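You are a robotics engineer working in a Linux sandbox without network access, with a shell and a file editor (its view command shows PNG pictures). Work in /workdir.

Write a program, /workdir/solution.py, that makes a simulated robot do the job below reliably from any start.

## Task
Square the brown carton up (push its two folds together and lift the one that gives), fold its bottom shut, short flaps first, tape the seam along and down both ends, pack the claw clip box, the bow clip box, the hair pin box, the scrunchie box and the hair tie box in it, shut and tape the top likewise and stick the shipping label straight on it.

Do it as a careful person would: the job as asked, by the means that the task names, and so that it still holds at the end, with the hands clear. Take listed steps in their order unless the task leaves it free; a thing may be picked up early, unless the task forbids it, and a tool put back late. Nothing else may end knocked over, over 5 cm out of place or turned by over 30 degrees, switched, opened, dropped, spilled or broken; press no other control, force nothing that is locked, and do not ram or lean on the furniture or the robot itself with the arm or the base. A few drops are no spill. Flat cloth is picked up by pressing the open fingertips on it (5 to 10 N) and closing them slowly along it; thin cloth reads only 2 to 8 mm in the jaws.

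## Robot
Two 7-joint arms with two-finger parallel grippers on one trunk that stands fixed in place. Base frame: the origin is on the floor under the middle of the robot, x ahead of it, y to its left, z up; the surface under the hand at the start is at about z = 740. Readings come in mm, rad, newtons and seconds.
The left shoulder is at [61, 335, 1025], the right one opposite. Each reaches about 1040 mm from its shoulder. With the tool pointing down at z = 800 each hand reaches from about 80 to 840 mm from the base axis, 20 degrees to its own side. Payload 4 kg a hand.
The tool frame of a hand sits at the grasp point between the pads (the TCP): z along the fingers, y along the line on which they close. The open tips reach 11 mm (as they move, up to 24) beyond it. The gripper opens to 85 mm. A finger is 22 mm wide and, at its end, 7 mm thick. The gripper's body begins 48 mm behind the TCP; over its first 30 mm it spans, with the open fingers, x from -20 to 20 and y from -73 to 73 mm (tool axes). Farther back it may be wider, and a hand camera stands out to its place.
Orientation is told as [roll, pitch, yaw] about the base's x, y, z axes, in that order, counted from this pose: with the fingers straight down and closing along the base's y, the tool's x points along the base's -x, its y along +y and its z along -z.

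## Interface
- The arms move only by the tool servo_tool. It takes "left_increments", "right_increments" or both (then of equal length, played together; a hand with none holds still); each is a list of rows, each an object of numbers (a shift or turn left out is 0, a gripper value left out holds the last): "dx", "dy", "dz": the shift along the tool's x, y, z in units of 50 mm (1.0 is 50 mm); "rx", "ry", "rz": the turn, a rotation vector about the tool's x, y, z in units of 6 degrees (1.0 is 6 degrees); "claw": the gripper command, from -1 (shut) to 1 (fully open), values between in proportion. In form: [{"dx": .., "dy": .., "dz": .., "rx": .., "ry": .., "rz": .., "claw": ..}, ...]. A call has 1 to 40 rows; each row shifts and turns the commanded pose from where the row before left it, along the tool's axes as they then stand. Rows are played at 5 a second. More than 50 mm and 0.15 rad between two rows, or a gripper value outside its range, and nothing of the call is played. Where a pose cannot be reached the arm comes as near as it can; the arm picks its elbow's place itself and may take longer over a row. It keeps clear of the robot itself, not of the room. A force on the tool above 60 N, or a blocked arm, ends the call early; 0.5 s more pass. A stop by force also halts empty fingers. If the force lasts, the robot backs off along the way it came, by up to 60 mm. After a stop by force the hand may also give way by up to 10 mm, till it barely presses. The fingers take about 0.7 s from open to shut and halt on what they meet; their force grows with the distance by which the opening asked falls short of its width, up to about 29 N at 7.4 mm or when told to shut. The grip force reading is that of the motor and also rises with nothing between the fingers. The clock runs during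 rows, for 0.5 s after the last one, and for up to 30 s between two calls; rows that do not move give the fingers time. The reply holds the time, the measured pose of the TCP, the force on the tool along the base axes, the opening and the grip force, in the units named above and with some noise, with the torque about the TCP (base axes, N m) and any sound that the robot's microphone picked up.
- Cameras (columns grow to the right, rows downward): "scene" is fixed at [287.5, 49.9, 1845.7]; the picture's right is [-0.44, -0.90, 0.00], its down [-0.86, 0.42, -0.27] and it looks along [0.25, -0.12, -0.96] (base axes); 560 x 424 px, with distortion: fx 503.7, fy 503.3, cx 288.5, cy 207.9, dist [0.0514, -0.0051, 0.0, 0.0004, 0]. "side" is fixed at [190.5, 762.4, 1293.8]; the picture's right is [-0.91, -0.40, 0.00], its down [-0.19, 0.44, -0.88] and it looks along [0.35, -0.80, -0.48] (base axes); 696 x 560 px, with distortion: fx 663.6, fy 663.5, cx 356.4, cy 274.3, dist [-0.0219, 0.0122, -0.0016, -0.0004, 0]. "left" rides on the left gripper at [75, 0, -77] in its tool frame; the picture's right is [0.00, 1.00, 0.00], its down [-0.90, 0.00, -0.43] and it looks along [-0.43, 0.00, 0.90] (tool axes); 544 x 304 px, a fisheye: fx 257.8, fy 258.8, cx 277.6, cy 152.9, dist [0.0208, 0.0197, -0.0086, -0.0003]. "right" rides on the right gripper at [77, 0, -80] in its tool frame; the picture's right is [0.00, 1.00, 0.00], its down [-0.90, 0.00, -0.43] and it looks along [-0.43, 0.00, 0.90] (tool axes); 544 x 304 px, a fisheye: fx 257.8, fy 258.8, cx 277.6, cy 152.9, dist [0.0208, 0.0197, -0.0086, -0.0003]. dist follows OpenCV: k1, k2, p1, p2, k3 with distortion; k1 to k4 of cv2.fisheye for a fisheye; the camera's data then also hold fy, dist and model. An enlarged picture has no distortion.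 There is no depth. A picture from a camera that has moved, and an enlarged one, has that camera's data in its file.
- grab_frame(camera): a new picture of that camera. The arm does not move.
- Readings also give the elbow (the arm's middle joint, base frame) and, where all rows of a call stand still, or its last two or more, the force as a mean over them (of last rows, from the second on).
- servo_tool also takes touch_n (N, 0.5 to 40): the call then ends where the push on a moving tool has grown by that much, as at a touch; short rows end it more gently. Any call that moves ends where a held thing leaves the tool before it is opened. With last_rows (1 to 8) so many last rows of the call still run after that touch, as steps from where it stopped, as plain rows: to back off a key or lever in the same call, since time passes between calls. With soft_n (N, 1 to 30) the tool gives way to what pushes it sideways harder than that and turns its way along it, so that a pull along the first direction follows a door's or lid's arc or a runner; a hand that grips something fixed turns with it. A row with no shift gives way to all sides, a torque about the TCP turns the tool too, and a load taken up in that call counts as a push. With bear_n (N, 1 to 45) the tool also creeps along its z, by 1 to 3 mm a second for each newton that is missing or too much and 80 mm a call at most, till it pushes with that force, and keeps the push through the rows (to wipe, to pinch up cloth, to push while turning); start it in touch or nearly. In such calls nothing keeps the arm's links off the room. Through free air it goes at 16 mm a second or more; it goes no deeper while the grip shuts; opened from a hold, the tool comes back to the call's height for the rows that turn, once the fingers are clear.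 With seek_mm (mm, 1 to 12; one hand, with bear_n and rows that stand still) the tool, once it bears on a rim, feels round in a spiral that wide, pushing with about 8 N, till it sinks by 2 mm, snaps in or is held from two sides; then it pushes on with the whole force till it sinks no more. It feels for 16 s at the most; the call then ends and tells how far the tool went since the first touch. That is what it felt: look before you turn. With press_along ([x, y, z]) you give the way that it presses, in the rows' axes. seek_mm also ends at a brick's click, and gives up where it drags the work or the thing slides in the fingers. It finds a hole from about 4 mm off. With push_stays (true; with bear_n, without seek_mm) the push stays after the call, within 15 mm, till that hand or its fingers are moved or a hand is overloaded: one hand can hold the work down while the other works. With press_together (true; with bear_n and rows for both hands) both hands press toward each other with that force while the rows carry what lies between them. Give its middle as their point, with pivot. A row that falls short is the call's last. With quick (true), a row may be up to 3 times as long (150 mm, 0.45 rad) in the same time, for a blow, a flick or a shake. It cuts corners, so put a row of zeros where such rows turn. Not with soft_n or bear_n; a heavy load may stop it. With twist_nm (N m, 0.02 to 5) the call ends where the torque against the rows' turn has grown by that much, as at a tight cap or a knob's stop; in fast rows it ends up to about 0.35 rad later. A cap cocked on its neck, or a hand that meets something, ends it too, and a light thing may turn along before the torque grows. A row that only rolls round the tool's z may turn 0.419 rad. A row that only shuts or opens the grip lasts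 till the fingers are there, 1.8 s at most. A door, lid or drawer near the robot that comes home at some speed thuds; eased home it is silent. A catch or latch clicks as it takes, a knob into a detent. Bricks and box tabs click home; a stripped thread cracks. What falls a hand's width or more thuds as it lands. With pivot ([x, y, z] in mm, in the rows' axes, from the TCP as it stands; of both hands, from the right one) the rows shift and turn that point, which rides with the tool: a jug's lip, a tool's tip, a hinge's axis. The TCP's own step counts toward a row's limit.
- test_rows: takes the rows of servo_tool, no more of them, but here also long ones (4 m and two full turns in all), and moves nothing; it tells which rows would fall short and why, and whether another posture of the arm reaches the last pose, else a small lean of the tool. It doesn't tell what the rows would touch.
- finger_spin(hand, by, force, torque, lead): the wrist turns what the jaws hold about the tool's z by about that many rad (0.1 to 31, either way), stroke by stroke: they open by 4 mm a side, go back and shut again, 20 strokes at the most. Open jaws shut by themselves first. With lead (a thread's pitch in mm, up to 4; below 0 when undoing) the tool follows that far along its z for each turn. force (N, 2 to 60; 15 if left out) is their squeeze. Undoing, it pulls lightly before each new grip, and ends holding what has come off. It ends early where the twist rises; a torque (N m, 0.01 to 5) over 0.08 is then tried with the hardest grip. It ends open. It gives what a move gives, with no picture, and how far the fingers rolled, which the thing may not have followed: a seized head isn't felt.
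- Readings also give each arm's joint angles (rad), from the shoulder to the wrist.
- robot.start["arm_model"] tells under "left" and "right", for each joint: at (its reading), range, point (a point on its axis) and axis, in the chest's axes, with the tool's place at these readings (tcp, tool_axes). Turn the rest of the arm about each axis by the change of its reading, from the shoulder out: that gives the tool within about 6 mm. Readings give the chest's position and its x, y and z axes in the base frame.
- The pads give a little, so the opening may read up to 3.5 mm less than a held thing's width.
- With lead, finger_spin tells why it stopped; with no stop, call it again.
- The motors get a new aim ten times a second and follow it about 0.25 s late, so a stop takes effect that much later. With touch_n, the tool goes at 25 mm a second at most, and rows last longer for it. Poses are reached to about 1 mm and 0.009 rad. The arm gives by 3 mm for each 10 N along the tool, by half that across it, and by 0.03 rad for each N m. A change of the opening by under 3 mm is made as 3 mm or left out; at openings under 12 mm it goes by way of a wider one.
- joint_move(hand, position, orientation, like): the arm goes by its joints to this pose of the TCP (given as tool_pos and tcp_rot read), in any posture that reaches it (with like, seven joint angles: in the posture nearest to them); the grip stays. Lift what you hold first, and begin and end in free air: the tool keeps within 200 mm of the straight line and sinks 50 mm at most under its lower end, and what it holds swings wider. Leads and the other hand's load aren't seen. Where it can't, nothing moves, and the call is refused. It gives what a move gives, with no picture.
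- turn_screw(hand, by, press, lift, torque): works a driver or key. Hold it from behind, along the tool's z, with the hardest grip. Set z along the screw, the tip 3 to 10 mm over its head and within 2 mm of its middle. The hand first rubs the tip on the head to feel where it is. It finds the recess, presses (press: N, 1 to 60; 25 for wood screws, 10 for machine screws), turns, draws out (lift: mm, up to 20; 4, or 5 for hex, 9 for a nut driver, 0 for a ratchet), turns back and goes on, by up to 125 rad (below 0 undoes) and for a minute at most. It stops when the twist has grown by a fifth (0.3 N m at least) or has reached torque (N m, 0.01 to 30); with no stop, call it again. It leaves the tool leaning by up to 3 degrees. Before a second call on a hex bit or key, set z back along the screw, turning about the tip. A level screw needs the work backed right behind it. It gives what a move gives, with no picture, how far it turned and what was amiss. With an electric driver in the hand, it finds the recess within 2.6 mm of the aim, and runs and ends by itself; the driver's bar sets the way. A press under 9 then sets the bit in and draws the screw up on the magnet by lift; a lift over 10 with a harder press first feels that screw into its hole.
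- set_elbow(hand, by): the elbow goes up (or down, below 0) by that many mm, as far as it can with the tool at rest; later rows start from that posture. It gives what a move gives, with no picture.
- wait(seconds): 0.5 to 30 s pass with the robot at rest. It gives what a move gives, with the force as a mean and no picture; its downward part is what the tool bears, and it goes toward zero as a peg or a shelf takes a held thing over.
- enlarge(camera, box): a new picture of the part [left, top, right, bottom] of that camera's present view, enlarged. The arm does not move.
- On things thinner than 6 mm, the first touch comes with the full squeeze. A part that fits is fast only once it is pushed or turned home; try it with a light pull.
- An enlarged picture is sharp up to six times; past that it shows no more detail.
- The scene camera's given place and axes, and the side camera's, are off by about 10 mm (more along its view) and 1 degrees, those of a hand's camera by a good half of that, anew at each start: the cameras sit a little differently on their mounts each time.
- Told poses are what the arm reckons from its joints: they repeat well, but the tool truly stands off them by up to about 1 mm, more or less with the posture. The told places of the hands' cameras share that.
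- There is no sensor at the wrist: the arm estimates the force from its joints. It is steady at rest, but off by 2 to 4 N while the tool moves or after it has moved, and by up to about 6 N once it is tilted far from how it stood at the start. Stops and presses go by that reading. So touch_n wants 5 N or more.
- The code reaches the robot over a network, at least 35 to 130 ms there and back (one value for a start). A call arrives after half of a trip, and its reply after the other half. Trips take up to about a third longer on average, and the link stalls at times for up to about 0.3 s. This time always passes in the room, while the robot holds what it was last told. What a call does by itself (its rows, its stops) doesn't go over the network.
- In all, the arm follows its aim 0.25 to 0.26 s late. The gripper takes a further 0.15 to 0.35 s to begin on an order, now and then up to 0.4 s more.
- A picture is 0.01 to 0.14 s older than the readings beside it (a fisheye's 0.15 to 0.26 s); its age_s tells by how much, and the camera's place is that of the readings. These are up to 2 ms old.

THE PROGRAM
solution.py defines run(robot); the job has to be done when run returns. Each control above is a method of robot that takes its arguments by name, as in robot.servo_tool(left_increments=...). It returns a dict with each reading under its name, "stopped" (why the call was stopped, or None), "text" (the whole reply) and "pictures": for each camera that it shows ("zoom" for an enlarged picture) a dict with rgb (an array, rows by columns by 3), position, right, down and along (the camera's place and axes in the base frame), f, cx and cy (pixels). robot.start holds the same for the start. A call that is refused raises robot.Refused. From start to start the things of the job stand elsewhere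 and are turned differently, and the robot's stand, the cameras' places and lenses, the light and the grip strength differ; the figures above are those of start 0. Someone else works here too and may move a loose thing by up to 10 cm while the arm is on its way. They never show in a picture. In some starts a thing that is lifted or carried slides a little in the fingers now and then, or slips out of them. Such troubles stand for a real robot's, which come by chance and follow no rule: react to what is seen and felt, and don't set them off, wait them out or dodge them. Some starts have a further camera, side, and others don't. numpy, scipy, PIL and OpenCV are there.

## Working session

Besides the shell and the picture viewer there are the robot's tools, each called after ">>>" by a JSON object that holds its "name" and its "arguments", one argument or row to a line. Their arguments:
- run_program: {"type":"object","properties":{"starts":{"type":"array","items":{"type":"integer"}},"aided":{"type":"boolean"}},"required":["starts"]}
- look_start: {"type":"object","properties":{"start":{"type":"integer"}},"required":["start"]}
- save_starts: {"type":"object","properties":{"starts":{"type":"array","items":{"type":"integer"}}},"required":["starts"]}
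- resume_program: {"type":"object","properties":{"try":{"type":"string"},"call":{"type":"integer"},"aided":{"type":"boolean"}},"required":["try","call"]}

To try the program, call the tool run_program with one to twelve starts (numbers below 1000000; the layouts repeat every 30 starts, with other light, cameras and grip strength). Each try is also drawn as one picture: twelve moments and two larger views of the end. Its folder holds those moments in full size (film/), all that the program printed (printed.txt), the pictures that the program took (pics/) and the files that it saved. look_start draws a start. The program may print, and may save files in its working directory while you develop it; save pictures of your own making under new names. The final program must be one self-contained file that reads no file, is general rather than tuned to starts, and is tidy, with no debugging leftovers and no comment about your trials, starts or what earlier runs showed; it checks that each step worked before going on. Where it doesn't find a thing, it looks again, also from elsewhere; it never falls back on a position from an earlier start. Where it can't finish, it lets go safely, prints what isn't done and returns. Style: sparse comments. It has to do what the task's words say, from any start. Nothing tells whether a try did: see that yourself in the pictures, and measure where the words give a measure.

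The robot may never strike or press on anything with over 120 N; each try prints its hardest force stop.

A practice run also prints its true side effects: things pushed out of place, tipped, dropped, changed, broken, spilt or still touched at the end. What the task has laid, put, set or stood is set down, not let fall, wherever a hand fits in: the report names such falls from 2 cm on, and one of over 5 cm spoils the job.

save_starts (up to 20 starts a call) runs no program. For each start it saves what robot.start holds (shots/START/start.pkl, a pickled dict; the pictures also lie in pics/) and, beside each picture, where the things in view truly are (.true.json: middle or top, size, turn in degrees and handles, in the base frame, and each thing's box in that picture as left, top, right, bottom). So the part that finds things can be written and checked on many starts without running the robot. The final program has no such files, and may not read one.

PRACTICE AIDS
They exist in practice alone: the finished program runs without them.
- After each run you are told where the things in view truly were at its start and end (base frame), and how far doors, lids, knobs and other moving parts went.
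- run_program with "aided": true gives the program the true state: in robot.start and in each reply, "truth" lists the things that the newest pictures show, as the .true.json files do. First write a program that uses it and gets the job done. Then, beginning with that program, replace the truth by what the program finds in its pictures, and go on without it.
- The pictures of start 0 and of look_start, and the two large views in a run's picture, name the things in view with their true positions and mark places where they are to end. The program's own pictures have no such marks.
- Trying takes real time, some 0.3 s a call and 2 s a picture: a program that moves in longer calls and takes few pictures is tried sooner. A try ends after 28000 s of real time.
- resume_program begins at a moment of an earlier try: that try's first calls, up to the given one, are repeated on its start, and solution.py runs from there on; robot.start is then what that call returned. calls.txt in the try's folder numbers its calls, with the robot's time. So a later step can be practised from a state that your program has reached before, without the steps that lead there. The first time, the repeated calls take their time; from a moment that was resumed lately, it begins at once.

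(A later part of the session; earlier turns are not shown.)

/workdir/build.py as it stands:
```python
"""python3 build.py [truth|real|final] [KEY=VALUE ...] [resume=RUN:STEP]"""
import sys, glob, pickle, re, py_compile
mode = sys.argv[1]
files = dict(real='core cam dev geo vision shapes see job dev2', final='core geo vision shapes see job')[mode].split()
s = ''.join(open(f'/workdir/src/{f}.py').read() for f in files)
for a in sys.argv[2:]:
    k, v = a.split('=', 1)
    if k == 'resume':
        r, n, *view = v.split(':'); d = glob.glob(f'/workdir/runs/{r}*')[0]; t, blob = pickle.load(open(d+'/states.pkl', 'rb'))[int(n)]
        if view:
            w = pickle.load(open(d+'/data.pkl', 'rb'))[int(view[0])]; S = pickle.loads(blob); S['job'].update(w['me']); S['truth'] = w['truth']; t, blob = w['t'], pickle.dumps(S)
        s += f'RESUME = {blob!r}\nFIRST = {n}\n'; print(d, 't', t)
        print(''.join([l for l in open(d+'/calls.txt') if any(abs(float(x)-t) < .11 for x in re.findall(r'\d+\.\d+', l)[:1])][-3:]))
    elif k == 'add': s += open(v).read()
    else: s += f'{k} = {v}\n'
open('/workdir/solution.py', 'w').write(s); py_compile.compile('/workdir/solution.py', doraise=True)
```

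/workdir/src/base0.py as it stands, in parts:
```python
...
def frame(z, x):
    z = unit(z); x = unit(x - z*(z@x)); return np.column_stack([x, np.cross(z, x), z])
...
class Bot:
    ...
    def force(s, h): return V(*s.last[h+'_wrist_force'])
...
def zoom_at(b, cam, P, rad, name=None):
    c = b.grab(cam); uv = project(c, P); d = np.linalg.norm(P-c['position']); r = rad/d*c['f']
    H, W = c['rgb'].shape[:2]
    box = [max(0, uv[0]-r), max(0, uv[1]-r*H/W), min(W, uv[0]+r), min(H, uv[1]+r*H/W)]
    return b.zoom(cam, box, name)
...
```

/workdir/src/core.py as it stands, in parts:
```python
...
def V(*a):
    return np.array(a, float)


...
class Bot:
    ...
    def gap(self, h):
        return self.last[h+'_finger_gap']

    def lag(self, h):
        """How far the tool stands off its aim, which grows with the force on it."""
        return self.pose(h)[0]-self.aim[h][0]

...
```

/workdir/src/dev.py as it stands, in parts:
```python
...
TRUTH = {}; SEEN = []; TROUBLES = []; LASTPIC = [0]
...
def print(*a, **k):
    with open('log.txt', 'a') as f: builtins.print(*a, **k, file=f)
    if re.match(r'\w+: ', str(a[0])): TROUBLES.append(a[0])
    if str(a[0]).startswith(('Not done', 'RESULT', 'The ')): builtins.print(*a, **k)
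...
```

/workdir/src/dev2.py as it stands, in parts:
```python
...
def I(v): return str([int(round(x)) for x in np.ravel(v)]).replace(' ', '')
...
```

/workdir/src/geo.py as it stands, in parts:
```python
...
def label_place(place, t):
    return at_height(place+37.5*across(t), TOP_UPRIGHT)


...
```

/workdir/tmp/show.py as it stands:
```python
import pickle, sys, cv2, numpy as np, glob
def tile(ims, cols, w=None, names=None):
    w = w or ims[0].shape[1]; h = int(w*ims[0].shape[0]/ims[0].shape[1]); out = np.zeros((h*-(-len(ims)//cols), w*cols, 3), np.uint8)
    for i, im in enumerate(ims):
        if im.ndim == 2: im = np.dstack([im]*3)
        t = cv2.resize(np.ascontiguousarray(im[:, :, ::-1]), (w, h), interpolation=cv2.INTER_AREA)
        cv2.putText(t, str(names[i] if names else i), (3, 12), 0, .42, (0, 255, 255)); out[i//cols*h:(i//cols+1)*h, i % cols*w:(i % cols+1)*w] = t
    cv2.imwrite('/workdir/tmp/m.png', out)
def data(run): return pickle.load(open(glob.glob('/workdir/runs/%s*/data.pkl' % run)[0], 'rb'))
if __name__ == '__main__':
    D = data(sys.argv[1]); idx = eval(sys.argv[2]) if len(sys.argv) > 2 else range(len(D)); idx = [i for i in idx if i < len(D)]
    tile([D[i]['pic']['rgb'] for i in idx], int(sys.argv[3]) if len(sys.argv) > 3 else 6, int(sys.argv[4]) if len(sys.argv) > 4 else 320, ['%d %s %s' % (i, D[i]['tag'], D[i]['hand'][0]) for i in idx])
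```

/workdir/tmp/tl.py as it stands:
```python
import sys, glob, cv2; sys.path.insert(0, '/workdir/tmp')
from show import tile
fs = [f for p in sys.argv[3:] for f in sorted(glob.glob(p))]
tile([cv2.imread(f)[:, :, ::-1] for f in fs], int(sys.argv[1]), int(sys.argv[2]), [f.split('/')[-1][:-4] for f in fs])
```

```bash
cd /workdir && sed -n 1,52p src/see.py; sed -n 100,220p src/see.py; sed -n 313,562p src/job.py
```

```text
class Eyes(Bot):
    """Knows where the things are."""

    def __init__(self, robot):
        super().__init__(robot)
        self.mount, self.views = {}, []
        self.place, self.axis, self.roll, self.shear, self.flaps = None, -Y, 0, 2., OPEN
        self.seen_roll, self.in_hand = 0, SAGGED
        self.gun = self.label = self.tray = None
        self.boxes = {}

    def top(self):
        return TOP_UPSIDE_DOWN if self.roll == 90 else TOP_UPRIGHT

    def view(self, h):
        self.wait(.5)
        view = View(self.call('grab_frame', camera=h)['pictures'][h], self.pose(h), self.gap(h))
        if h in self.mount:
            view.settle(*self.mount[h])
        return view

    def look(self, h, target, along, distance, ups):
        other = HANDS[h == 'left']
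        if norm((self.aim[other][0]-target)[:2]) < 330:
            self.park(other)
        self.stage(h, self.choose(h, [[viewpoint(target, along, distance, up)] for up in ups], ()), 85, ())
        return self.view(h)

    def find(self, name, h, search, target, distance, ups, along=-Z, middle=lambda found: found[0], good=GOOD):
        """Looks again, from elsewhere, until the thing is plainly seen near the picture's middle."""
        self.views = []
        for k in range(6):
            with suppress(NoWay):
                self.views = [self.look(h, target, along, distance, ups[k:]+ups[:k])]+self.views[:2]
                found, agree = search(self.views)
                if agree > .6:
                    off, target = norm((middle(found)-target)[:2]), at_height(middle(found), target[2])
                    if agree > max(GOOD, good-.03*k) and off < 60:
                        return found
                else:
                    distance = 420
            along = .35*heading(100+140*k)-Z
        raise Failed(f'the {name} is not plainly seen')

    def confirm(self, name, place, fitted):
        found, agree = fitted
        if agree < .7 or norm((found[0]-place)[:2]) > 11:
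            raise Failed(f'the {name} is not where it was')

    # The first look round
        self.room.set_corner(*near[:2])
        self.room.drop('things')
        self.room.put('tray', *self.tray, (218, 212, 38))
        self.note_leaflet(*found['leaflet'][0])
        self.note_label(*found['label'][0])
        self.note_gun(*found['gun'][0])

    def note_leaflet(self, edge, axes):
        R = axes @ turn(X, -33)
        self.room.boxes['leaflet'] = edge+axes @ V(0, 87, 133)+60*R[:, 1], R, V(212, 60, 160)

    # The carton

    def note_carton(self):
        points = np.concatenate(carton_parts(0*Z, 0, self.roll, self.shear, self.flaps))-TABLE*Z
        low, high = points.min(0), points.max(0)
        middle = self.place+frame(Z, self.axis) @ (low+high)/2
        self.room.put('carton', middle, bearing(self.axis), (*(high-low)[:2], high[2]))

    def see_carton(self, h='left'):
        def search(views):
            return best_fit(search_carton(views, self.place, self.axis, (self.roll, self.seen_roll), self.shear, self.flaps), .86)

        self.note_carton()
        u, v = self.axis, across(self.axis)
        if self.roll % 180:
            way = at_height(self.place, self.top()), 320, [v, -u, u, -v]
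        elif self.shear < 15:
            way = self.place-30*v, 400, [v, -v, u, -u]
        else:
            way = self.place+50*Z, 380, [-v, u, -u, v], .55*v-Z
        self.place, self.axis, self.roll, self.shear, self.flaps = self.find('carton', h, search, *way)
        self.seen_roll = self.roll
        self.note_carton()

    def confirm_carton(self, *hands):
        views = [self.view(h) for h in hands]
        self.confirm('carton', self.place, fit_carton(views, self.place, self.axis, self.roll, self.shear, self.flaps))

    def seam_is_taped(self):
        self.see_carton()
        t, g, middle = -self.axis, across(self.axis), at_height(self.place, self.top())
        shows = [np.quantile(stands_out(self.views[0], middle+np.outer(range(-90, 91, 15), t), g), .2)]
        for h, n in (('left', t), ('right', -t)):
            end = middle+LONG/2*n
            view = self.look(h, end-20*Z, -.83*n-Z, 220, [n, across(n), -across(n)])
            shows.append(stands_out(view, end-np.outer((20, 30), Z), g).min())
        return min(shows) > .17 and self.flaps[2:].min() > 75

    # The gun

    def note_gun(self, roller, axes):
        self.gun = roller, axes
        for part, middle, half in (('handle', V(-222, 30, 0), V(75, 13, 17)), ('roll', V(-104, 57, 0), V(52, 52, 29)),
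                                   ('roller', V(-25, 10, 0), V(39, 24, 29))):
            self.room.boxes['gun '+part] = roller+axes @ middle, axes, half

    def note_grip(self):
        self.arm['left'].load = gun_balls(self.in_hand)

    def see_gun(self):
        def middle(pose):
            return pose[0]+pose[1] @ V(-150, 30, 0)

        self.note_gun(*self.find('tape gun', 'left', lambda views: best_fit(search_gun(views)),
                                 at_height(middle(self.gun), GUN_AXIS), 300, [-Y, Y, X], middle=middle))
        return self.gun

    def see_grip(self):
        view = self.view('left')
        (p, R), gun = view.pose, held(view.pose, SAGGED)
        (roller, axes), agree = fit_gun([view], gun, ('white', 'wood'), spread=IN_FINGERS, axes=gun[1], pivot=SAGGED[0])
        if agree < GOOD:
            raise Failed('the gun does not sit in the hand as it should')
        place = (p-roller) @ axes
        self.in_hand = gun_grip(np.arcsin(axes[:, 0] @ R[:, 2])/DEG, -place[0], place[2])
        self.note_grip()

    # The boxes and the label

    def floor_at(self, spot):
        middle, yaw = self.tray
        return TRAY_FLOOR if np.abs((spot-middle) @ turn(Z, yaw))[:2].max() < 100 else TABLE

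    def see_box(self, name):
        pose = self.find(name, 'right', lambda views: best_fit(search_box(views, name, self.floor_at)),
                         at_height(self.boxes[name], TABLE+25), 250, [X, Y, -Y, -X], good=.93)
        self.boxes[name] = pose[0]
        return pose

    def confirm_box(self, name, box):
        """A fallen box may rest on the tray's rim, which it takes two views to tell."""
        views = [self.view('right'), self.views[0]]
        self.confirm(name, box[0], best_fit(fit_box(views[:n], name, box, spread) for n, spread in ((1, ON_TABLE), (2, TUMBLED))))

    def is_packed(self, name):
        self.see_carton('right')
        found = patches(chart(self.views[:1], TABLE+50, name) > .5)
        spots = [np.abs((middle-self.place) @ frame(Z, self.axis)) for area, middle, *_ in found if area > 700]
        return any(a < LONG/2 and b < SHORT/2 for a, b, _ in spots)

    def note_label(self, middle, axes):
        self.label = middle, axes
        self.room.put('feeder', middle+60*axes[:, 0], bearing(axes[:, 0]), (110, 100, 106))

    def see_label(self):
        self.note_label(*self.find('label', 'left', lambda views: best_fit(search_label(views), .88),
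                                   self.label[0], 240, [X, -Y, Y]))
        return self.label

    def see_pinch(self, pinch):
        """The right camera tells how the label sits in the left hand."""
        view, (p, R) = self.view('right'), self.pose('left')
        middle, axes = held((p, R), pinch)
        pivot = p+R[:, 2]*tip_reach(0)
        starts = [(pivot+T @ (middle-pivot), T @ axes) for T in (turn(axes[:, 2], angle) for angle in (0, 25, -25))]
        (middle, axes), agree = best_fit(fit_label([view], start, axes) for start in starts)
        if agree < .7:
            raise Failed('the label is not in the hand')
        return (p-middle) @ axes, axes.T @ R
            raise Failed('a long flap does not stay open')

    def hold_seam(self):
        where = self.place, -self.axis, self.top()
        seams = [on_seam(*where, *way) for way in ((60, 0), (50, 0), (60, 6), (55, 12))]
        gun_way = [self.aim['left']]+taping(*where, self.in_hand, TAPE_START[::2], TAPE_FIRST_END[3::3])
        with self.kept_free(self.sweep('left', self.joints('left'), gun_way)):
            routes = [[shift(seam, 80*Z), seam, beside_seam(*where)] for seam in seams]
            route = first_good(routes, lambda r: self.ease('right', r, alone=False), 13)
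            self.stage('right', route, 50)
        self.confirm_carton('right')
        self.go('right', shift(route[1], 60*Z))
        self.go('right', shift(route[1], -7*Z), step=4)
        self.flaps = OPEN+90
        self.note_carton()

    # Taping

    def note_empty_hand(self):
        self.gun_taken, self.arm['left'].load, self.arm['left'].bend = False, NO_LOAD, 0

    def tape_route(self, grip):
        where = self.place, -self.axis, self.top()
        return [before_taping(*where, grip)]+taping(*where, grip, *TAPE_PASS)

    def right_gun(self, gun):
        on_edge = gun[1][2, 2] > -.7
        righting = off_its_edge if on_edge else off_its_back
        ways = [righting(gun, self.gun_home, side, about) for about in (0, 180) for side in (1, -1)]
        come, pivot, carry = first_good(ways, lambda way: self.ease('left', sum(way, []), ('gun',)), 15)
        self.stage('left', come+pivot+carry, 85 if on_edge else 55, ('gun',))
        if self.go('left', come[1], step=8, touch_n=12):
            raise Failed('the hand met something on its way to the gun')
        self.grip('left', 0 if on_edge else 20.5)
        self.go('left', *pivot, step=5)
        self.grip('left', 0)
        self.note_gun(*self.gun_home)
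        self.go('left', *carry[:-1], step=8, angle=3)
        self.grip('left', 85 if on_edge else 55)
        self.go('left', carry[-1], step=8)

    def take_gun(self):
        """Lifted in a light grip, the gun tips until its handle bears on the hand, and then sits firmly."""
        for _ in range(3):
            gun = self.see_gun()
            if gun[1][2, 2] > .7:
                break
            self.right_gun(gun)
        else:
            raise Failed('the gun does not lie right side up')

        def route(slant):
            pick = holding(*gun, gun_grip(slant, 183.5))
            return [shift(pick, 110*Z), pick, shift(pick, 190*np.sin((38-slant)*DEG)*Z), shift(pick, 190*Z)]

        def ease(bend):
            self.arm['left'].bend = bend
            picking = max(self.ease('left', route(s), ('gun',)) for s in (16, 4))
            return min(picking, self.ease('left', self.tape_route(SAGGED), ('carton', 'gun')))

        self.arm['left'].bend = max((1, -1), key=ease)
        slant = first_good((20, 16, 12, 8, 4), lambda s: self.ease('left', route(s), ('gun',)), 15)
        above, pick, tipped, high = route(slant)
        self.stage('left', [above, pick, high], 55, ('gun',))
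        self.go('left', shift(pick, 45*Z))
        self.confirm('tape gun', gun[0], fit_gun([self.view('left')], gun))
        if self.go('left', pick, step=8, touch_n=12):
            raise Failed('the hand met something on its way to the gun')
        self.grip('left', 20.5)
        if not 19 < self.gap('left') < 27:
            raise Failed('the handle is not between the fingers')
        if self.gun_home is None:
            self.gun_home, self.gun_rest = gun, shift(pick, -4*gun[1][:, 0])
        self.gun_taken, self.in_hand = True, SAGGED
        self.room.drop('gun')
        self.note_grip()
        self.go('left', tipped, step=4)
        self.grip('left', 0)
        self.carrying.add('left')
        self.go('left', high, step=15)

    def withdraw_gun(self):
        self.aim['left'] = self.pose('left')
        roller = held(self.aim['left'], self.in_hand)[0]
        if roller[2] < self.top()+40 and norm((roller-self.place)[:2]) < 200:
            if roller[2] < self.top()+5:
                self.nudge('left', 20*self.axis*np.sign((roller-self.place) @ self.axis)-20*across(self.axis), step=6)
            self.nudge('left', Z*(self.top()+60-roller[2])-60*across(self.axis), step=12)

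    def put_gun_back(self):
        self.stage('left', [shift(self.gun_rest, 190*Z), self.gun_rest], None, ('gun', 'leaflet'))
        self.go('left', shift(self.gun_rest, 120*Z), step=20)
        self.go('left', shift(self.gun_rest, Z), step=6)
        self.carrying.discard('left')
        self.grip('left', 50)
        self.note_empty_hand()
        self.note_gun(*self.gun_home)
        self.nudge('left', 40*Z, step=10)
        self.nudge('left', 150*Z)

    def return_gun(self):
        if not self.gun_taken:
            self.take_gun()
        self.park('right')
        self.put_gun_back()
        (roller, axes), (home, home_axes) = self.see_gun(), self.gun_home
        if norm(roller-home) > 30 or norm(rotvec(axes.T @ home_axes)) > 10*DEG:
            raise Failed('the gun does not lie where it lay')
        self.gun_home = None

    def run_tape(self):
        where = self.place, -self.axis, self.top()

        def poses(*stretches):
            return taping(*where, self.in_hand, *stretches)

        self.stage('left', self.tape_route(self.in_hand), None, ('carton', 'gun'), True)
        self.see_grip()
        self.hold_seam()
        self.see_grip()
        self.go('left', *poses(TAPE_START), step=15)
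        self.heard = ''
        self.go('left', *poses(TAPE_FIRST_END), step=3.5)
        if 'rip' not in self.heard:
            raise Failed('the tape did not take')
        self.in_hand = shift(self.in_hand, X*(2.5-self.lag('left')[2]))
        aside = beside_seam(*where)
        self.nudge('right', 25*Z, step=6)
        self.go('right', shift(aside, 25*Z), step=10, gap=0)
        self.go('right', shift(aside, -8*Z), step=4)
        self.go('left', *poses(TAPE_TOP), step=5)
        self.go('left', *poses(TAPE_FAR_END), step=3)
        for tilt in range(50, 17, -4):
            depth = np.interp(tilt, (18, 34), (-38, -51))
            self.go('left', *poses([(107+(62-tilt)*.15, depth, tilt)]), step=4, angle=2)
            if 'snap' in self.heard:
                break
        else:
            raise Failed('the tape was not cut')
        self.tape_laid = True
        self.go('left', *poses([(150, depth, tilt)]), step=5)
        self.go('left', *poses(TAPE_LEAVE[1:]), step=20, angle=5)
        self.nudge('right', 30*Z, step=10)
        self.nudge('right', 90*Z+30*across(self.axis))

    def tape_seam(self):
        if not self.tape_laid:
            self.line_up()
            self.park('right')
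            self.take_gun()
            self.run_tape()
        if self.gun_home is not None:
            self.return_gun()
        taped, self.tape_laid = self.seam_is_taped(), False
        if not taped:
            raise Failed('the tape does not run along the seam and down both ends')

    # Packing

    def grip_box(self, name, span):
        self.grip('right', span-5)
        if abs(self.gap('right')-span+1) > 3:
            raise Failed(f'the {name} is not between the fingers')

    def free_spot(self):
        spots = MAP[::8, :280:8].reshape(-1, 3)+(TABLE+10)*Z
        reach = norm(spots-self.arm['right'].shoulder)
        room = [self.room.distance(spots, ('table',)), spots[:, 0]-self.room.edge+20, reach-300, 780-reach]
        return at_height(spots[np.min(room, 0).argmax()], TABLE)

    def lay_flat(self, name):
        """Takes a box that has not landed flat to a free spot and leans it till it topples."""
        size, spot = BOXES[name], self.free_spot()
        for _ in range(3):
            box = self.see_box(name)
            if abs(box[1][2, 2]) > .85:
                return box
            path = self.choose('right', [toppling(box, size, spot, way, side) for way in (1, -1) for side in (1, -1)], ())
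            self.stage('right', path, size[2]+16, ())
            if self.go('right', path[1], step=6, touch_n=8):
                self.nudge('right', 2*Z)
            self.grip_box(name, size[2])
            self.boxes[name] = spot
            self.go('right', *path[2:4], step=15)
            self.go('right', path[4], step=5, touch_n=12)
            self.grip('right', size[2]+8)
            self.go('right', *path[5:], step=8)
        raise Failed(f'the {name} does not lie flat')

    def pack(self, name, aside, floor, lengthwise=False):
        """Sets a box down aside from the carton's middle, at the height floor."""
        self.park('left')
        if self.is_packed(name):
            return
        if norm(self.place-self.spot) > 30:
            self.line_up()
            self.park('left')
        box = self.lay_flat(name)
        middle, along = box[0], level(box[1][:, 0])
        length, width, height = BOXES[name]
        span, hold = (length if lengthwise else width), min(height-8, 17)
        inward = -np.sign(aside)*across(-self.axis)
        outward = middle-at_height(self.arm['right'].shoulder, middle[2])
        tilt = turn(across(outward), -np.interp(norm(outward), (660, 740), (0, 9)))

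        def route(x):
            R = tilt @ lean(-x, Z, 85)
            pick = at_tip(middle+(height/2-hold)*Z, R, span)
            slope = 90+np.arcsin(R[:, 2] @ x)/DEG
            rest = at_tip(at_height(self.place-abs(aside)*inward, floor+height-hold), lean(-inward, Z, slope), span)
            above = shift(pick, -90*R[:, 2])
            high = at_height(above[0]-unit(outward)*np.interp(norm(outward), (600, 740), (0, 70)), 970), R
            return [above, pick, above, high, (at_height(rest[0], 970), rest[1]), rest]

        x = across(along) if lengthwise else along
        _, pick, above, high, over, rest = path = self.choose('right', [route(x), route(-x)], ('carton', 'tray'))
        self.stage('right', path, span+11, ('carton', 'tray'))
        self.go('right', shift(pick, -(hold+12)*pick[1][:, 2]))
        self.confirm_box(name, box)
        if self.go('right', pick, step=5, touch_n=12) and norm(self.aim['right'][0]-pick[0]) > 6:
            # Opening under pressure draws aside what a finger has come down on.
            self.play({'right': [self.aim['right']]*12}, {'right': 85}, bear_n=8)
            raise Failed(f'the hand met something on its way to the {name}')
        self.grip_box(name, span)
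        self.way_back = name, span, [high, above, pick]
        self.carrying.add('right')
        self.nudge('right', 30*Z, step=8)
        self.go('right', above, high, over, step=25)
        self.confirm_carton('right')
        self.go('right', rest, step=5, touch_n=12)
        self.carrying.clear()
        self.way_back = None
        self.grip('right', span+8)
        self.nudge('right', -25*rest[1][:, 2], step=6)
        self.go('right', over, step=20)
        if not self.is_packed(name):
            raise Failed(f'the {name} is not in the carton')

    def put_box_back(self):
        (name, span, (high, above, pick)), self.way_back = self.way_back, None
        here = self.aim['right'] = self.pose('right')
        if self.gap('right') < span-3.5:
            self.boxes[name] = here[0]
            return
        if norm((here[0]-pick[0])[:2]) > 40:
            self.go('right', (at_height(here[0], high[0][2]), here[1]), high, above, step=25)
        self.go('right', pick, step=5, touch_n=12)

    # Labelling
```

```bash
cd /workdir && cat > exp/lb2.py <<'EOF'
def _wrap_label(name):
    f = getattr(Bot, name)
    def g(self, h, *a, **k):
        r = f(self, h, *a, **k)
        if sys._getframe(1).f_code.co_name in ('lay_label', 'pinch_again'):
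            F = frame(Z, -self.axis); L = label_place(self.place, -self.axis); SHOT[0] += 1; stop = self.last.get('stopped')
            if SHOT[0] < 26: zoom_at(self, 'side' if 'side' in CAMS else 'scene', L, 100, 'l%02d' % SHOT[0])
            q = TRUTH['shipping label']
            print('    lab', SHOT[0], name, h[0], (V(*q['centre'])-L) @ F, q['tilt'], 'shipping label' in SEEN, 'L', I(self.force('left') @ F), self.lag('left') @ F, self.gap('left'), 'R', I(self.force('right') @ F), self.lag('right') @ F, stop or '')
        return r
    setattr(Bot, name, g)
_wrap_label('go'); _wrap_label('grip')
EOF
python3 build.py real add=exp/lb2.py
```

```text
(no output)
```

>>> {"name": "run_program", "arguments": {
  "starts": [330,343,342],
  "aided": true
}}

```text
start 330: the program ran to its end; ended at 1652 s after 804 calls; force stops 0; side effects: none; picture: runs/097_start330/film.png
truly, at the start (base frame, mm): brown carton middle [535.0, -15.0, 742.0], turned -103.0 degrees; claw clip box middle [573.0, -518.0, 761.0], turned 158.0 degrees; brown carton inside top [496.0, -6.0, 818.0], turned -103.0 degrees; bow clip box middle [484.0, -477.0, 757.0], turned 153.0 degrees; hair pin box middle [604.0, -458.0, 754.0], turned 154.0 degrees; scrunchie box middle [521.0, -379.0, 761.0], turned 160.0 degrees; hair tie box middle [628.0, -398.0, 758.0], turned 157.0 degrees; shipping label middle [596.0, 381.0, 815.0], turned -107.0 degrees; brown carton left bottom flap middle [464.0, 32.0, 748.0], turned to 0.0 degrees (shut 90.0, open 0.0); brown carton front bottom flap middle [453.0, 4.0, 742.0], turned to 0.0 degrees (shut 90.0, open 0.0); brown carton left wall middle [542.0, 14.0, 748.0], turned to 2.0 degrees (shut 90.0, open 0.0); brown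 carton left top flap middle [619.0, -4.0, 748.0], turned to 0.0 degrees (shut 90.0, open 0.0); blue tape gun middle [596.0, 210.0, 769.0], turned -3.0 degrees; brown carton front top flap middle [616.0, -34.0, 742.0], turned to 0.0 degrees (shut 90.0, open 0.0); white order tray middle [556.0, -438.0, 747.0], turned 156.0 degrees; brown carton back bottom flap middle [419.0, -142.0, 751.0], turned to 0.0 degrees (shut 90.0, open 0.0)
truly, at the end (base frame, mm): brown carton middle [563.0, -141.0, 787.0], turned -127.0 degrees; shipping label middle [469.0, -80.0, 836.0], turned -36.0 degrees; brown carton right top flap middle [459.0, -151.0, 829.0], turned to 90.5 degrees (shut 90.0, open 0.0); brown carton right wall middle [436.0, -182.0, 787.0], turned to 88.4 degrees (shut 90.0, open 0.0); white order tray middle [556.0, -439.0, 747.0], turned 156.0 degrees; label feeder middle [629.0, 371.0, 793.0], turned -107.0 degrees; brown carton front top flap middle [533.0, -118.0, 834.0], turned to 88.8 degrees (shut 90.0, open 0.0); blue tape gun middle [595.0, 209.0, 769.0], turned -2.0 degrees; brown carton back top flap middle [468.0, -75.0, 834.0], turned to 88.9 degrees (shut 90.0, open 0.0)
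truly, parts that move: brown carton left bottom flap turns from 90 (shut) to 0 (open) degrees: 0 at the start, 0 to 158.3 on the way, 89.7 at the end; brown carton front bottom flap turns from 90 (shut) to 0 (open) degrees: 0 at the start, 0 to 90.3 on the way, 90 at the end; brown carton left wall turns from 90 (shut) to 0 (open) degrees: 2 at the start, 2 to 90.9 on the way, 88.4 at the end; brown carton left top flap turns from 90 (shut) to 0 (open) degrees: 0 at the start, 0 to 152.5 on the way, 92.4 at the end; brown carton front top flap turns from 90 (shut) to 0 (open) degrees: 0 at the start, -53.6 to 88.8 on the way, 88.8 at the end; brown carton back bottom flap turns from 90 (shut) to 0 (open) degrees: 0 at the start, 0 to 90.3 on the way, 90 at the end; brown carton back wall turns from 90 (shut) to 0 (open) degrees: 178 at the start, 48.3 to 178 on the way, 91.6 at the end; brown carton right bottom flap turns from 90 (shut) to 0 (open) degrees: -0 at the start, -0 to 143.1 on the way, 89.7 at the end
RESULT 1381 s real, 1 troubles: tape_seam: stopped in row 7 (left hand): the held thing left the tool;

start 343: the program ran to its end; ended at 1736 s after 866 calls; force stops 0; side effects: none; picture: runs/097_start343/film.png
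truly, at the start (base frame, mm): brown carton middle [440.0, 16.0, 742.0], turned -98.0 degrees; claw clip box middle [645.0, -408.0, 761.0], turned -163.0 degrees; brown carton inside top [401.0, 21.0, 818.0], turned -98.0 degrees; bow clip box middle [550.0, -431.0, 757.0], turned -168.0 degrees; hair pin box middle [632.0, -341.0, 754.0], turned -167.0 degrees; scrunchie box middle [518.0, -331.0, 761.0], turned -161.0 degrees; hair tie box middle [614.0, -280.0, 758.0], turned -164.0 degrees; shipping label middle [477.0, 453.0, 815.0], turned -103.0 degrees; brown carton left wall middle [444.0, 46.0, 748.0], turned to 2.0 degrees (shut 90.0, open 0.0); brown carton left top flap middle [523.0, 34.0, 748.0], turned to 0.0 degrees (shut 90.0, open 0.0); brown carton left bottom flap middle [365.0, 57.0, 748.0], turned to 0.0 degrees (shut 90.0, open 0.0); brown carton front top flap middle [523.0, 4.0, 742.0], turned to 0.0 degrees (shut 90.0, open 0.0); brown carton front bottom flap middle [357.0, 28.0, 742.0], turned to 0.0 degrees (shut 90.0, open 0.0); blue tape gun middle [483.0, 262.0, 769.0], turned -15.0 degrees; brown carton back wall middle [418.0, -133.0, 751.0], turned to 178.0 degrees (shut 90.0, open 0.0); brown carton back top flap middle [501.0, -144.0, 751.0], turned to 0.0 degrees (shut 90.0, open 0.0)
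truly, at the end (base frame, mm): brown carton middle [543.0, -93.0, 788.0], turned -132.0 degrees; shipping label middle [456.0, -19.0, 835.0], turned -41.0 degrees; blue tape gun middle [479.0, 262.0, 769.0], turned -14.0 degrees; label feeder middle [510.0, 446.0, 793.0], turned -103.0 degrees; white order tray middle [581.0, -352.0, 747.0], turned -166.0 degrees; brown carton right top flap middle [439.0, -93.0, 829.0], turned to 89.7 degrees (shut 90.0, open 0.0); brown carton right wall middle [414.0, -121.0, 787.0], turned to 89.6 degrees (shut 90.0, open 0.0); brown carton front top flap middle [515.0, -67.0, 833.0], turned to 90.0 degrees (shut 90.0, open 0.0); brown carton left top flap middle [532.0, 9.0, 828.0], turned to 91.3 degrees (shut 90.0, open 0.0); brown carton back top flap middle [457.0, -16.0, 833.0], turned to 90.0 degrees (shut 90.0, open 0.0)
truly, parts that move: brown carton left wall turns from 90 (shut) to 0 (open) degrees: 2 at the start, 2 to 91 on the way, 89.6 at the end; brown carton left top flap turns from 90 (shut) to 0 (open) degrees: 0 at the start, 0 to 150.8 on the way, 91.3 at the end; brown carton left bottom flap turns from 90 (shut) to 0 (open) degrees: 0 at the start, 0 to 162.9 on the way, 89.7 at the end; brown carton front top flap turns from 90 (shut) to 0 (open) degrees: 0 at the start, -54.5 to 90.1 on the way, 90 at the end; brown carton front bottom flap turns from 90 (shut) to 0 (open) degrees: 0 at the start, 0 to 90.3 on the way, 90 at the end; brown carton back wall turns from 90 (shut) to 0 (open) degrees: 178 at the start, 46.7 to 178 on the way, 90.4 at the end; brown carton back top flap turns from 90 (shut) to 0 (open) degrees: 0 at the start, -59.5 to 90.1 on the way, 90 at the end; brown carton right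 bottom flap turns from 90 (shut) to 0 (open) degrees: -0 at the start, -0.1 to 138.4 on the way, 89.7 at the end
RESULT 1493 s real, 2 troubles: square_up: the carton is not where it was; square_up: the carton is not where it was

start 342: the program ran to its end; ended at 1534 s after 783 calls; force stops 0; side effects: none; picture: runs/097_start342/film.png
truly, at the start (base frame, mm): brown carton middle [541.0, -48.0, 742.0], turned -82.0 degrees; claw clip box middle [607.0, -432.0, 761.0], turned -95.0 degrees; brown carton inside top [502.0, -54.0, 818.0], turned -82.0 degrees; bow clip box middle [593.0, -529.0, 757.0], turned -100.0 degrees; hair pin box middle [540.0, -420.0, 754.0], turned -99.0 degrees; scrunchie box middle [489.0, -523.0, 761.0], turned -93.0 degrees; hair tie box middle [477.0, -414.0, 758.0], turned -96.0 degrees; shipping label middle [614.0, 347.0, 815.0], turned -97.0 degrees; brown carton left bottom flap middle [457.0, -29.0, 748.0], turned to 0.0 degrees (shut 90.0, open 0.0); brown carton front bottom flap middle [458.0, -60.0, 742.0], turned to 0.0 degrees (shut 90.0, open 0.0); brown carton left wall middle [537.0, -18.0, 748.0], turned to 2.0 degrees (shut 90.0, open 0.0); white order tray middle [536.0, -472.0, 747.0], turned -97.0 degrees; brown carton back bottom flap middle [479.0, -208.0, 751.0], turned to 0.0 degrees (shut 90.0, open 0.0); brown carton back wall middle [562.0, -196.0, 751.0], turned to 178.0 degrees (shut 90.0, open 0.0); brown carton left top flap middle [616.0, -7.0, 748.0], turned to 0.0 degrees (shut 90.0, open 0.0); blue tape gun middle [534.0, 199.0, 769.0], turned 0.0 degrees
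truly, at the end (base frame, mm): brown carton middle [558.0, -164.0, 787.0], turned -119.0 degrees; shipping label middle [433.0, -124.0, 836.0], turned -32.0 degrees; brown carton right top flap middle [456.0, -187.0, 829.0], turned to 89.6 degrees (shut 90.0, open 0.0); brown carton right wall middle [438.0, -221.0, 787.0], turned to 88.5 degrees (shut 90.0, open 0.0); brown carton front top flap middle [525.0, -145.0, 834.0], turned to 88.7 degrees (shut 90.0, open 0.0); blue tape gun middle [529.0, 195.0, 769.0], turned 0.0 degrees; white order tray middle [533.0, -471.0, 747.0], turned -97.0 degrees; brown carton back top flap middle [456.0, -111.0, 834.0], turned to 88.7 degrees (shut 90.0, open 0.0); label feeder middle [648.0, 343.0, 793.0], turned -97.0 degrees; brown carton back wall middle [422.0, -92.0, 787.0], turned to 91.5 degrees (shut 90.0, open 0.0); brown carton left top flap middle [525.0, -68.0, 827.0], turned to 93.9 degrees (shut 90.0, open 0.0)
truly, parts that move: brown carton left bottom flap turns from 90 (shut) to 0 (open) degrees: 0 at the start, 0 to 143.1 on the way, 89.7 at the end; brown carton front bottom flap turns from 90 (shut) to 0 (open) degrees: 0 at the start, 0 to 90.4 on the way, 90 at the end; brown carton left wall turns from 90 (shut) to 0 (open) degrees: 2 at the start, 2 to 90.4 on the way, 88.5 at the end; brown carton back bottom flap turns from 90 (shut) to 0 (open) degrees: 0 at the start, 0 to 90.3 on the way, 90 at the end; brown carton back wall turns from 90 (shut) to 0 (open) degrees: 178 at the start, 47.2 to 178 on the way, 91.5 at the end; brown carton left top flap turns from 90 (shut) to 0 (open) degrees: 0 at the start, 0 to 154.8 on the way, 93.9 at the end; brown carton front top flap turns from 90 (shut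) to 0 (open) degrees: 0 at the start, -55.5 to 88.7 on the way, 88.7 at the end; brown carton back top flap turns from 90 (shut) to 0 (open) degrees: 0 at the start, -56.7 to 88.8 on the way, 88.7 at the end
RESULT 1278 s real, 0 troubles:
```

```bash
cd /workdir && for s in 330 343 342; do echo == $s; sed -n '/^#16/,$p' runs/097_start$s/log.txt | grep -v " jm " | cut -c1-200; done; python3 tmp/tl.py 4 400 'runs/097_start330/l0*.png'
```

```text
== 330
#16 stick the label on t=1514
    see_carton @109 roll 270 [501,-98] yaw -127 shear 88 flaps [90,90,90,90] err [1,-2] 0.2 true 88 [92,90,89,89] [97]
    see_label @110 [596,380,815] err [0,-1,0] -0.1 [96]
    confirm label [-1,1,0] 0.96
take_label t=1557 l[-2,-1,1] r[-1,-2,0] btf=89 ftf=89 rbf=90 rtf=90 rw=88 | c[563,-141,787] y-127 t90
    see_pinch @112 moved [-3,0,0] 0.8 err [4,-1,6] -0.6 tilt 35 [97]
    confirm carton [3,0,0] 0.86
    lab 1 go l [-1.  -0.6 15. ] 16 True L [1,1,0] [-0.4 -1.  -0.1] 0.5 R [-1,1,1] [ 0.5 -0.8  5.1] 
    lab 2 go r [-1.  -0.6 15. ] 16 True L [1,1,0] [-0.3 -1.1  0.2] 0.5 R [0,1,0] [-0.3 -0.4  4.8] 
    lab 3 go r [-1.8 -1.2 15. ] 25 True L [1,1,0] [-0.2 -1.1  0.1] 0.5 R [0,-1,1] [ 0.4 -0.6  5.5] 
    lab 4 go r [-1.8 -1.2 15. ] 25 True L [1,1,0] [-0.3 -1.   0.1] 0.5 R [-1,1,5] [ 0.4 -0.6  5.8] 
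    lab 5 grip l [-3.2 -1.  12. ] 16 True L [1,1,-1] [-0.1 -1.   0.1] 14.0 R [0,1,5] [ 0.4 -0.6  5.5] 
    lab 6 go l [-4.6 -0.8  2. ] 3 True L [-1,0,0] [-0.3 -0.6  0.1] 14.0 R [-1,1,5] [ 0.3 -0.6  5.4] 
    lab 7 go l [-4.6 -0.8  1. ] 1 True L [-1,-1,0] [-0.6 -0.3 -0.9] 14.0 R [-1,1,5] [ 0.3 -0.6  5.4] 
    lab 8 go r [-4.6 -0.8  1. ] 1 True L [-1,-1,-1] [-0.5 -0.4 -0.7] 14.0 R [1,0,0] [ 0.1 -0.6  5.5] 
    see_carton @114 roll 270 [501,-98] yaw -127 shear 88 flaps [90,90,90,90] err [0,-2] 0.3 true 88 [92,90,89,89] [93]
stick_label t=1644 l[-1,-1,0] r[-2,0,2] bbf=90 btf=89 bw=92 ftf=89 ltf=92 lw=88 rtf=90 rw=88 | c[563,-141,787] y-127 t90
#17 clear the hands t=1644
RESULT 1381 s real, 1 troubles: tape_seam: stopped in row 7 (left hand): the held thing left the tool;
== 343
#16 stick the label on t=1607
    see_carton @113 roll 270 [487,-41] yaw -132 shear 90 flaps [90,90,90,90] err [2,1] 0.2 true 90 [91,90,90,90] [95]
    see_label @114 [478,455,815] err [1,2,0] 0.7 [95]
    OTHER POSTURE left [-1.7  1.1 -2.1  2.  -1.6 -0.5  1.6] [-1.4  1.4 -2.4  2.  -1.4 -1.   1.6]
    REFUSED joint_move left it found no way there; nothing moved [ 528.  600. 1232.] [-1.9  1.2 -1.8  1.9 -1.   0.2  1.1] from [ 562.  456. 1242.] [-1.7  1.1 -2.1  2.  -1.6 -0.5  1.6]
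    REFUSED joint_move left it found no way there; nothing moved [ 590.  672. 1210.] [-1.8  1.2 -1.6  1.7 -0.9  0.2  0.9] from [ 562.  456. 1242.] [-1.7  1.1 -2.1  2.  -1.6 -0.5  1.6]
    REFUSED joint_move left it found no way there; nothing moved [ 545.  606. 1211.] [-1.8  1.3 -1.7  1.9 -0.9  0.3  1. ] from [ 562.  456. 1242.] [-1.7  1.1 -2.1  2.  -1.6 -0.5  1.6]
    REFUSED joint_move left it found no way there; nothing moved [ 546.  607. 1209.] [-1.8  1.3 -1.7  1.9 -0.8  0.2  0.9] from [ 562.  456. 1242.] [-1.7  1.1 -2.1  2.  -1.6 -0.5  1.6]
    confirm label [-2,2,0] 0.96
take_label t=1652 l[-5,-2,4] r[0,-2,-2] ftf=90 rtf=90 rw=90 | c[543,-93,787] y-132 t90
    see_pinch @116 moved [-1,2,0] 1.3 err [2,-1,6] -1.6 tilt 35 [97]
    confirm carton [3,-5,0] 0.85
    lab 1 go l [-0.3  0.1 15. ] 17 True L [-2,1,3] [-0.3 -0.1  0.4] 0.4 R [-2,-1,-2] [0.3 0.2 0.4] 
    lab 2 go r [-0.3  0.1 15. ] 17 True L [-2,1,3] [-0.1 -0.2  0.6] 0.4 R [-2,-1,-2] [ 0.6 -0.4  0.1] 
    lab 3 go r [-1.  -0.5 15. ] 27 True L [-2,1,3] [-0.1 -0.2  0.6] 0.4 R [-3,-1,7] [ 1.1 -0.4  4.9] 
    lab 4 go r [-1.  -0.5 15. ] 27 True L [-2,1,3] [-0.1 -0.2  0.6] 0.4 R [-3,-2,5] [ 0.5 -1.2  4.7] 
    lab 5 grip l [-2.4 -0.4 11. ] 15 True L [-3,2,3] [-0.2 -0.1  0.7] 14.1 R [-3,-2,5] [ 0.6 -1.1  4.7] 
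    lab 6 go l [-4.5  0.4  2. ] 5 True L [-2,1,3] [-0.2  0.6  0.5] 14.1 R [-3,-2,5] [ 0.5 -1.1  4.7] 
    lab 7 go l [-4.5  0.4  2. ] 5 True L [0,1,2] [0.1 0.9 1.1] 14.1 R [-3,-2,5] [ 0.5 -1.1  4.7] 
    lab 8 go r [-4.5  0.4  0. ] 0 True L [0,1,2] [0.1 0.7 0.3] 14.1 R [-1,-1,-4] [ 0.1 -0.4  0.7] 
    see_carton @118 roll 270 [487,-41] yaw -132 shear 90 flaps [90,90,90,90] err [2,1] 0.3 true 90 [91,90,90,90] [91]
stick_label t=1728 l[-3,2,2] r[-1,-1,-3] bbf=90 btf=90 bw=90 ftf=90 ltf=91 lw=90 rtf=90 rw=90 | c[543,-93,788] y-132 t90
#17 clear the hands t=1728
RESULT 1493 s real, 2 troubles: square_up: the carton is not where it was; square_up: the carton is not where it was
== 342
#16 stick the label on t=1404
    see_carton @106 roll 270 [493,-131] yaw -119 shear 89 flaps [90,90,90,90] err [2,-3] 0.3 true 88 [94,90,89,89] [96]
    see_label @107 [615,346,815] err [1,-1,0] 0.3 [94]
    confirm label [-2,-1,0] 0.96
take_label t=1444 l[2,-1,0] r[-1,0,0] btf=89 ftf=89 ltf=94 rtf=90 rw=88 | c[559,-164,787] y-119 t90
    see_pinch @109 moved [2,-1,0] 0.4 err [2,-1,5] -0.0 tilt 35 [96]
    confirm carton [-1,4,0] 0.92
    lab 1 go l [-0.3  0.7 15. ] 17 True L [0,-3,3] [ 0.  -0.5 -0.3] 0.3 R [-1,0,-1] [ 1.  -0.4  5.7] 
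    lab 2 go r [-0.3  0.7 16. ] 17 True L [0,-2,3] [ 0.1 -0.6 -0. ] 0.3 R [-1,1,0] [ 2.5 -1.4  5.2] 
    lab 3 go r [-1.2  0.2 16. ] 27 True L [0,-3,3] [ 0.1 -0.6 -0.1] 0.3 R [-1,1,0] [ 2.4 -1.4  5.8] 
    lab 4 go r [-1.2  0.2 16. ] 27 True L [0,-3,3] [ 0.1 -0.6 -0.1] 0.3 R [0,1,-1] [ 2.8 -1.5  6.1] 
    lab 5 grip l [-2.5  0.6 12. ] 15 True L [0,-3,3] [ 0.  -0.5 -0. ] 14.1 R [-1,0,-1] [ 2.8 -1.5  6.1] 
    lab 6 go l [-18.9  17.9  17. ] 22 True L [1,-3,1] [0.4 0.2 0.4] 14.1 R [0,1,-1] [ 2.8 -1.5  6.1] 
    lab 7 go l [-22.4  18.2   1. ] 3 True L [0,-1,-1] [ 0.2  0.3 -0.1] 14.1 R [0,1,0] [ 2.8 -1.5  6.1] 
    lab 8 go r [-22.4  18.2   1. ] 3 True L [0,-1,0] [ 0.2  0.3 -0.2] 14.1 R [-1,0,-1] [ 2.1 -1.6  5.5] 
    see_carton @111 roll 270 [493,-132] yaw -118 shear 89 flaps [90,90,90,90] err [3,-4] 0.8 true 88 [94,90,89,89] [89]
stick_label t=1526 l[1,0,1] r[0,0,0] btf=89 bw=92 ftf=89 lbf=90 ltf=94 lw=88 rtf=90 rw=88 | c[558,-164,787] y-119 t90
#17 clear the hands t=1526
RESULT 1278 s real, 0 troubles: 
```

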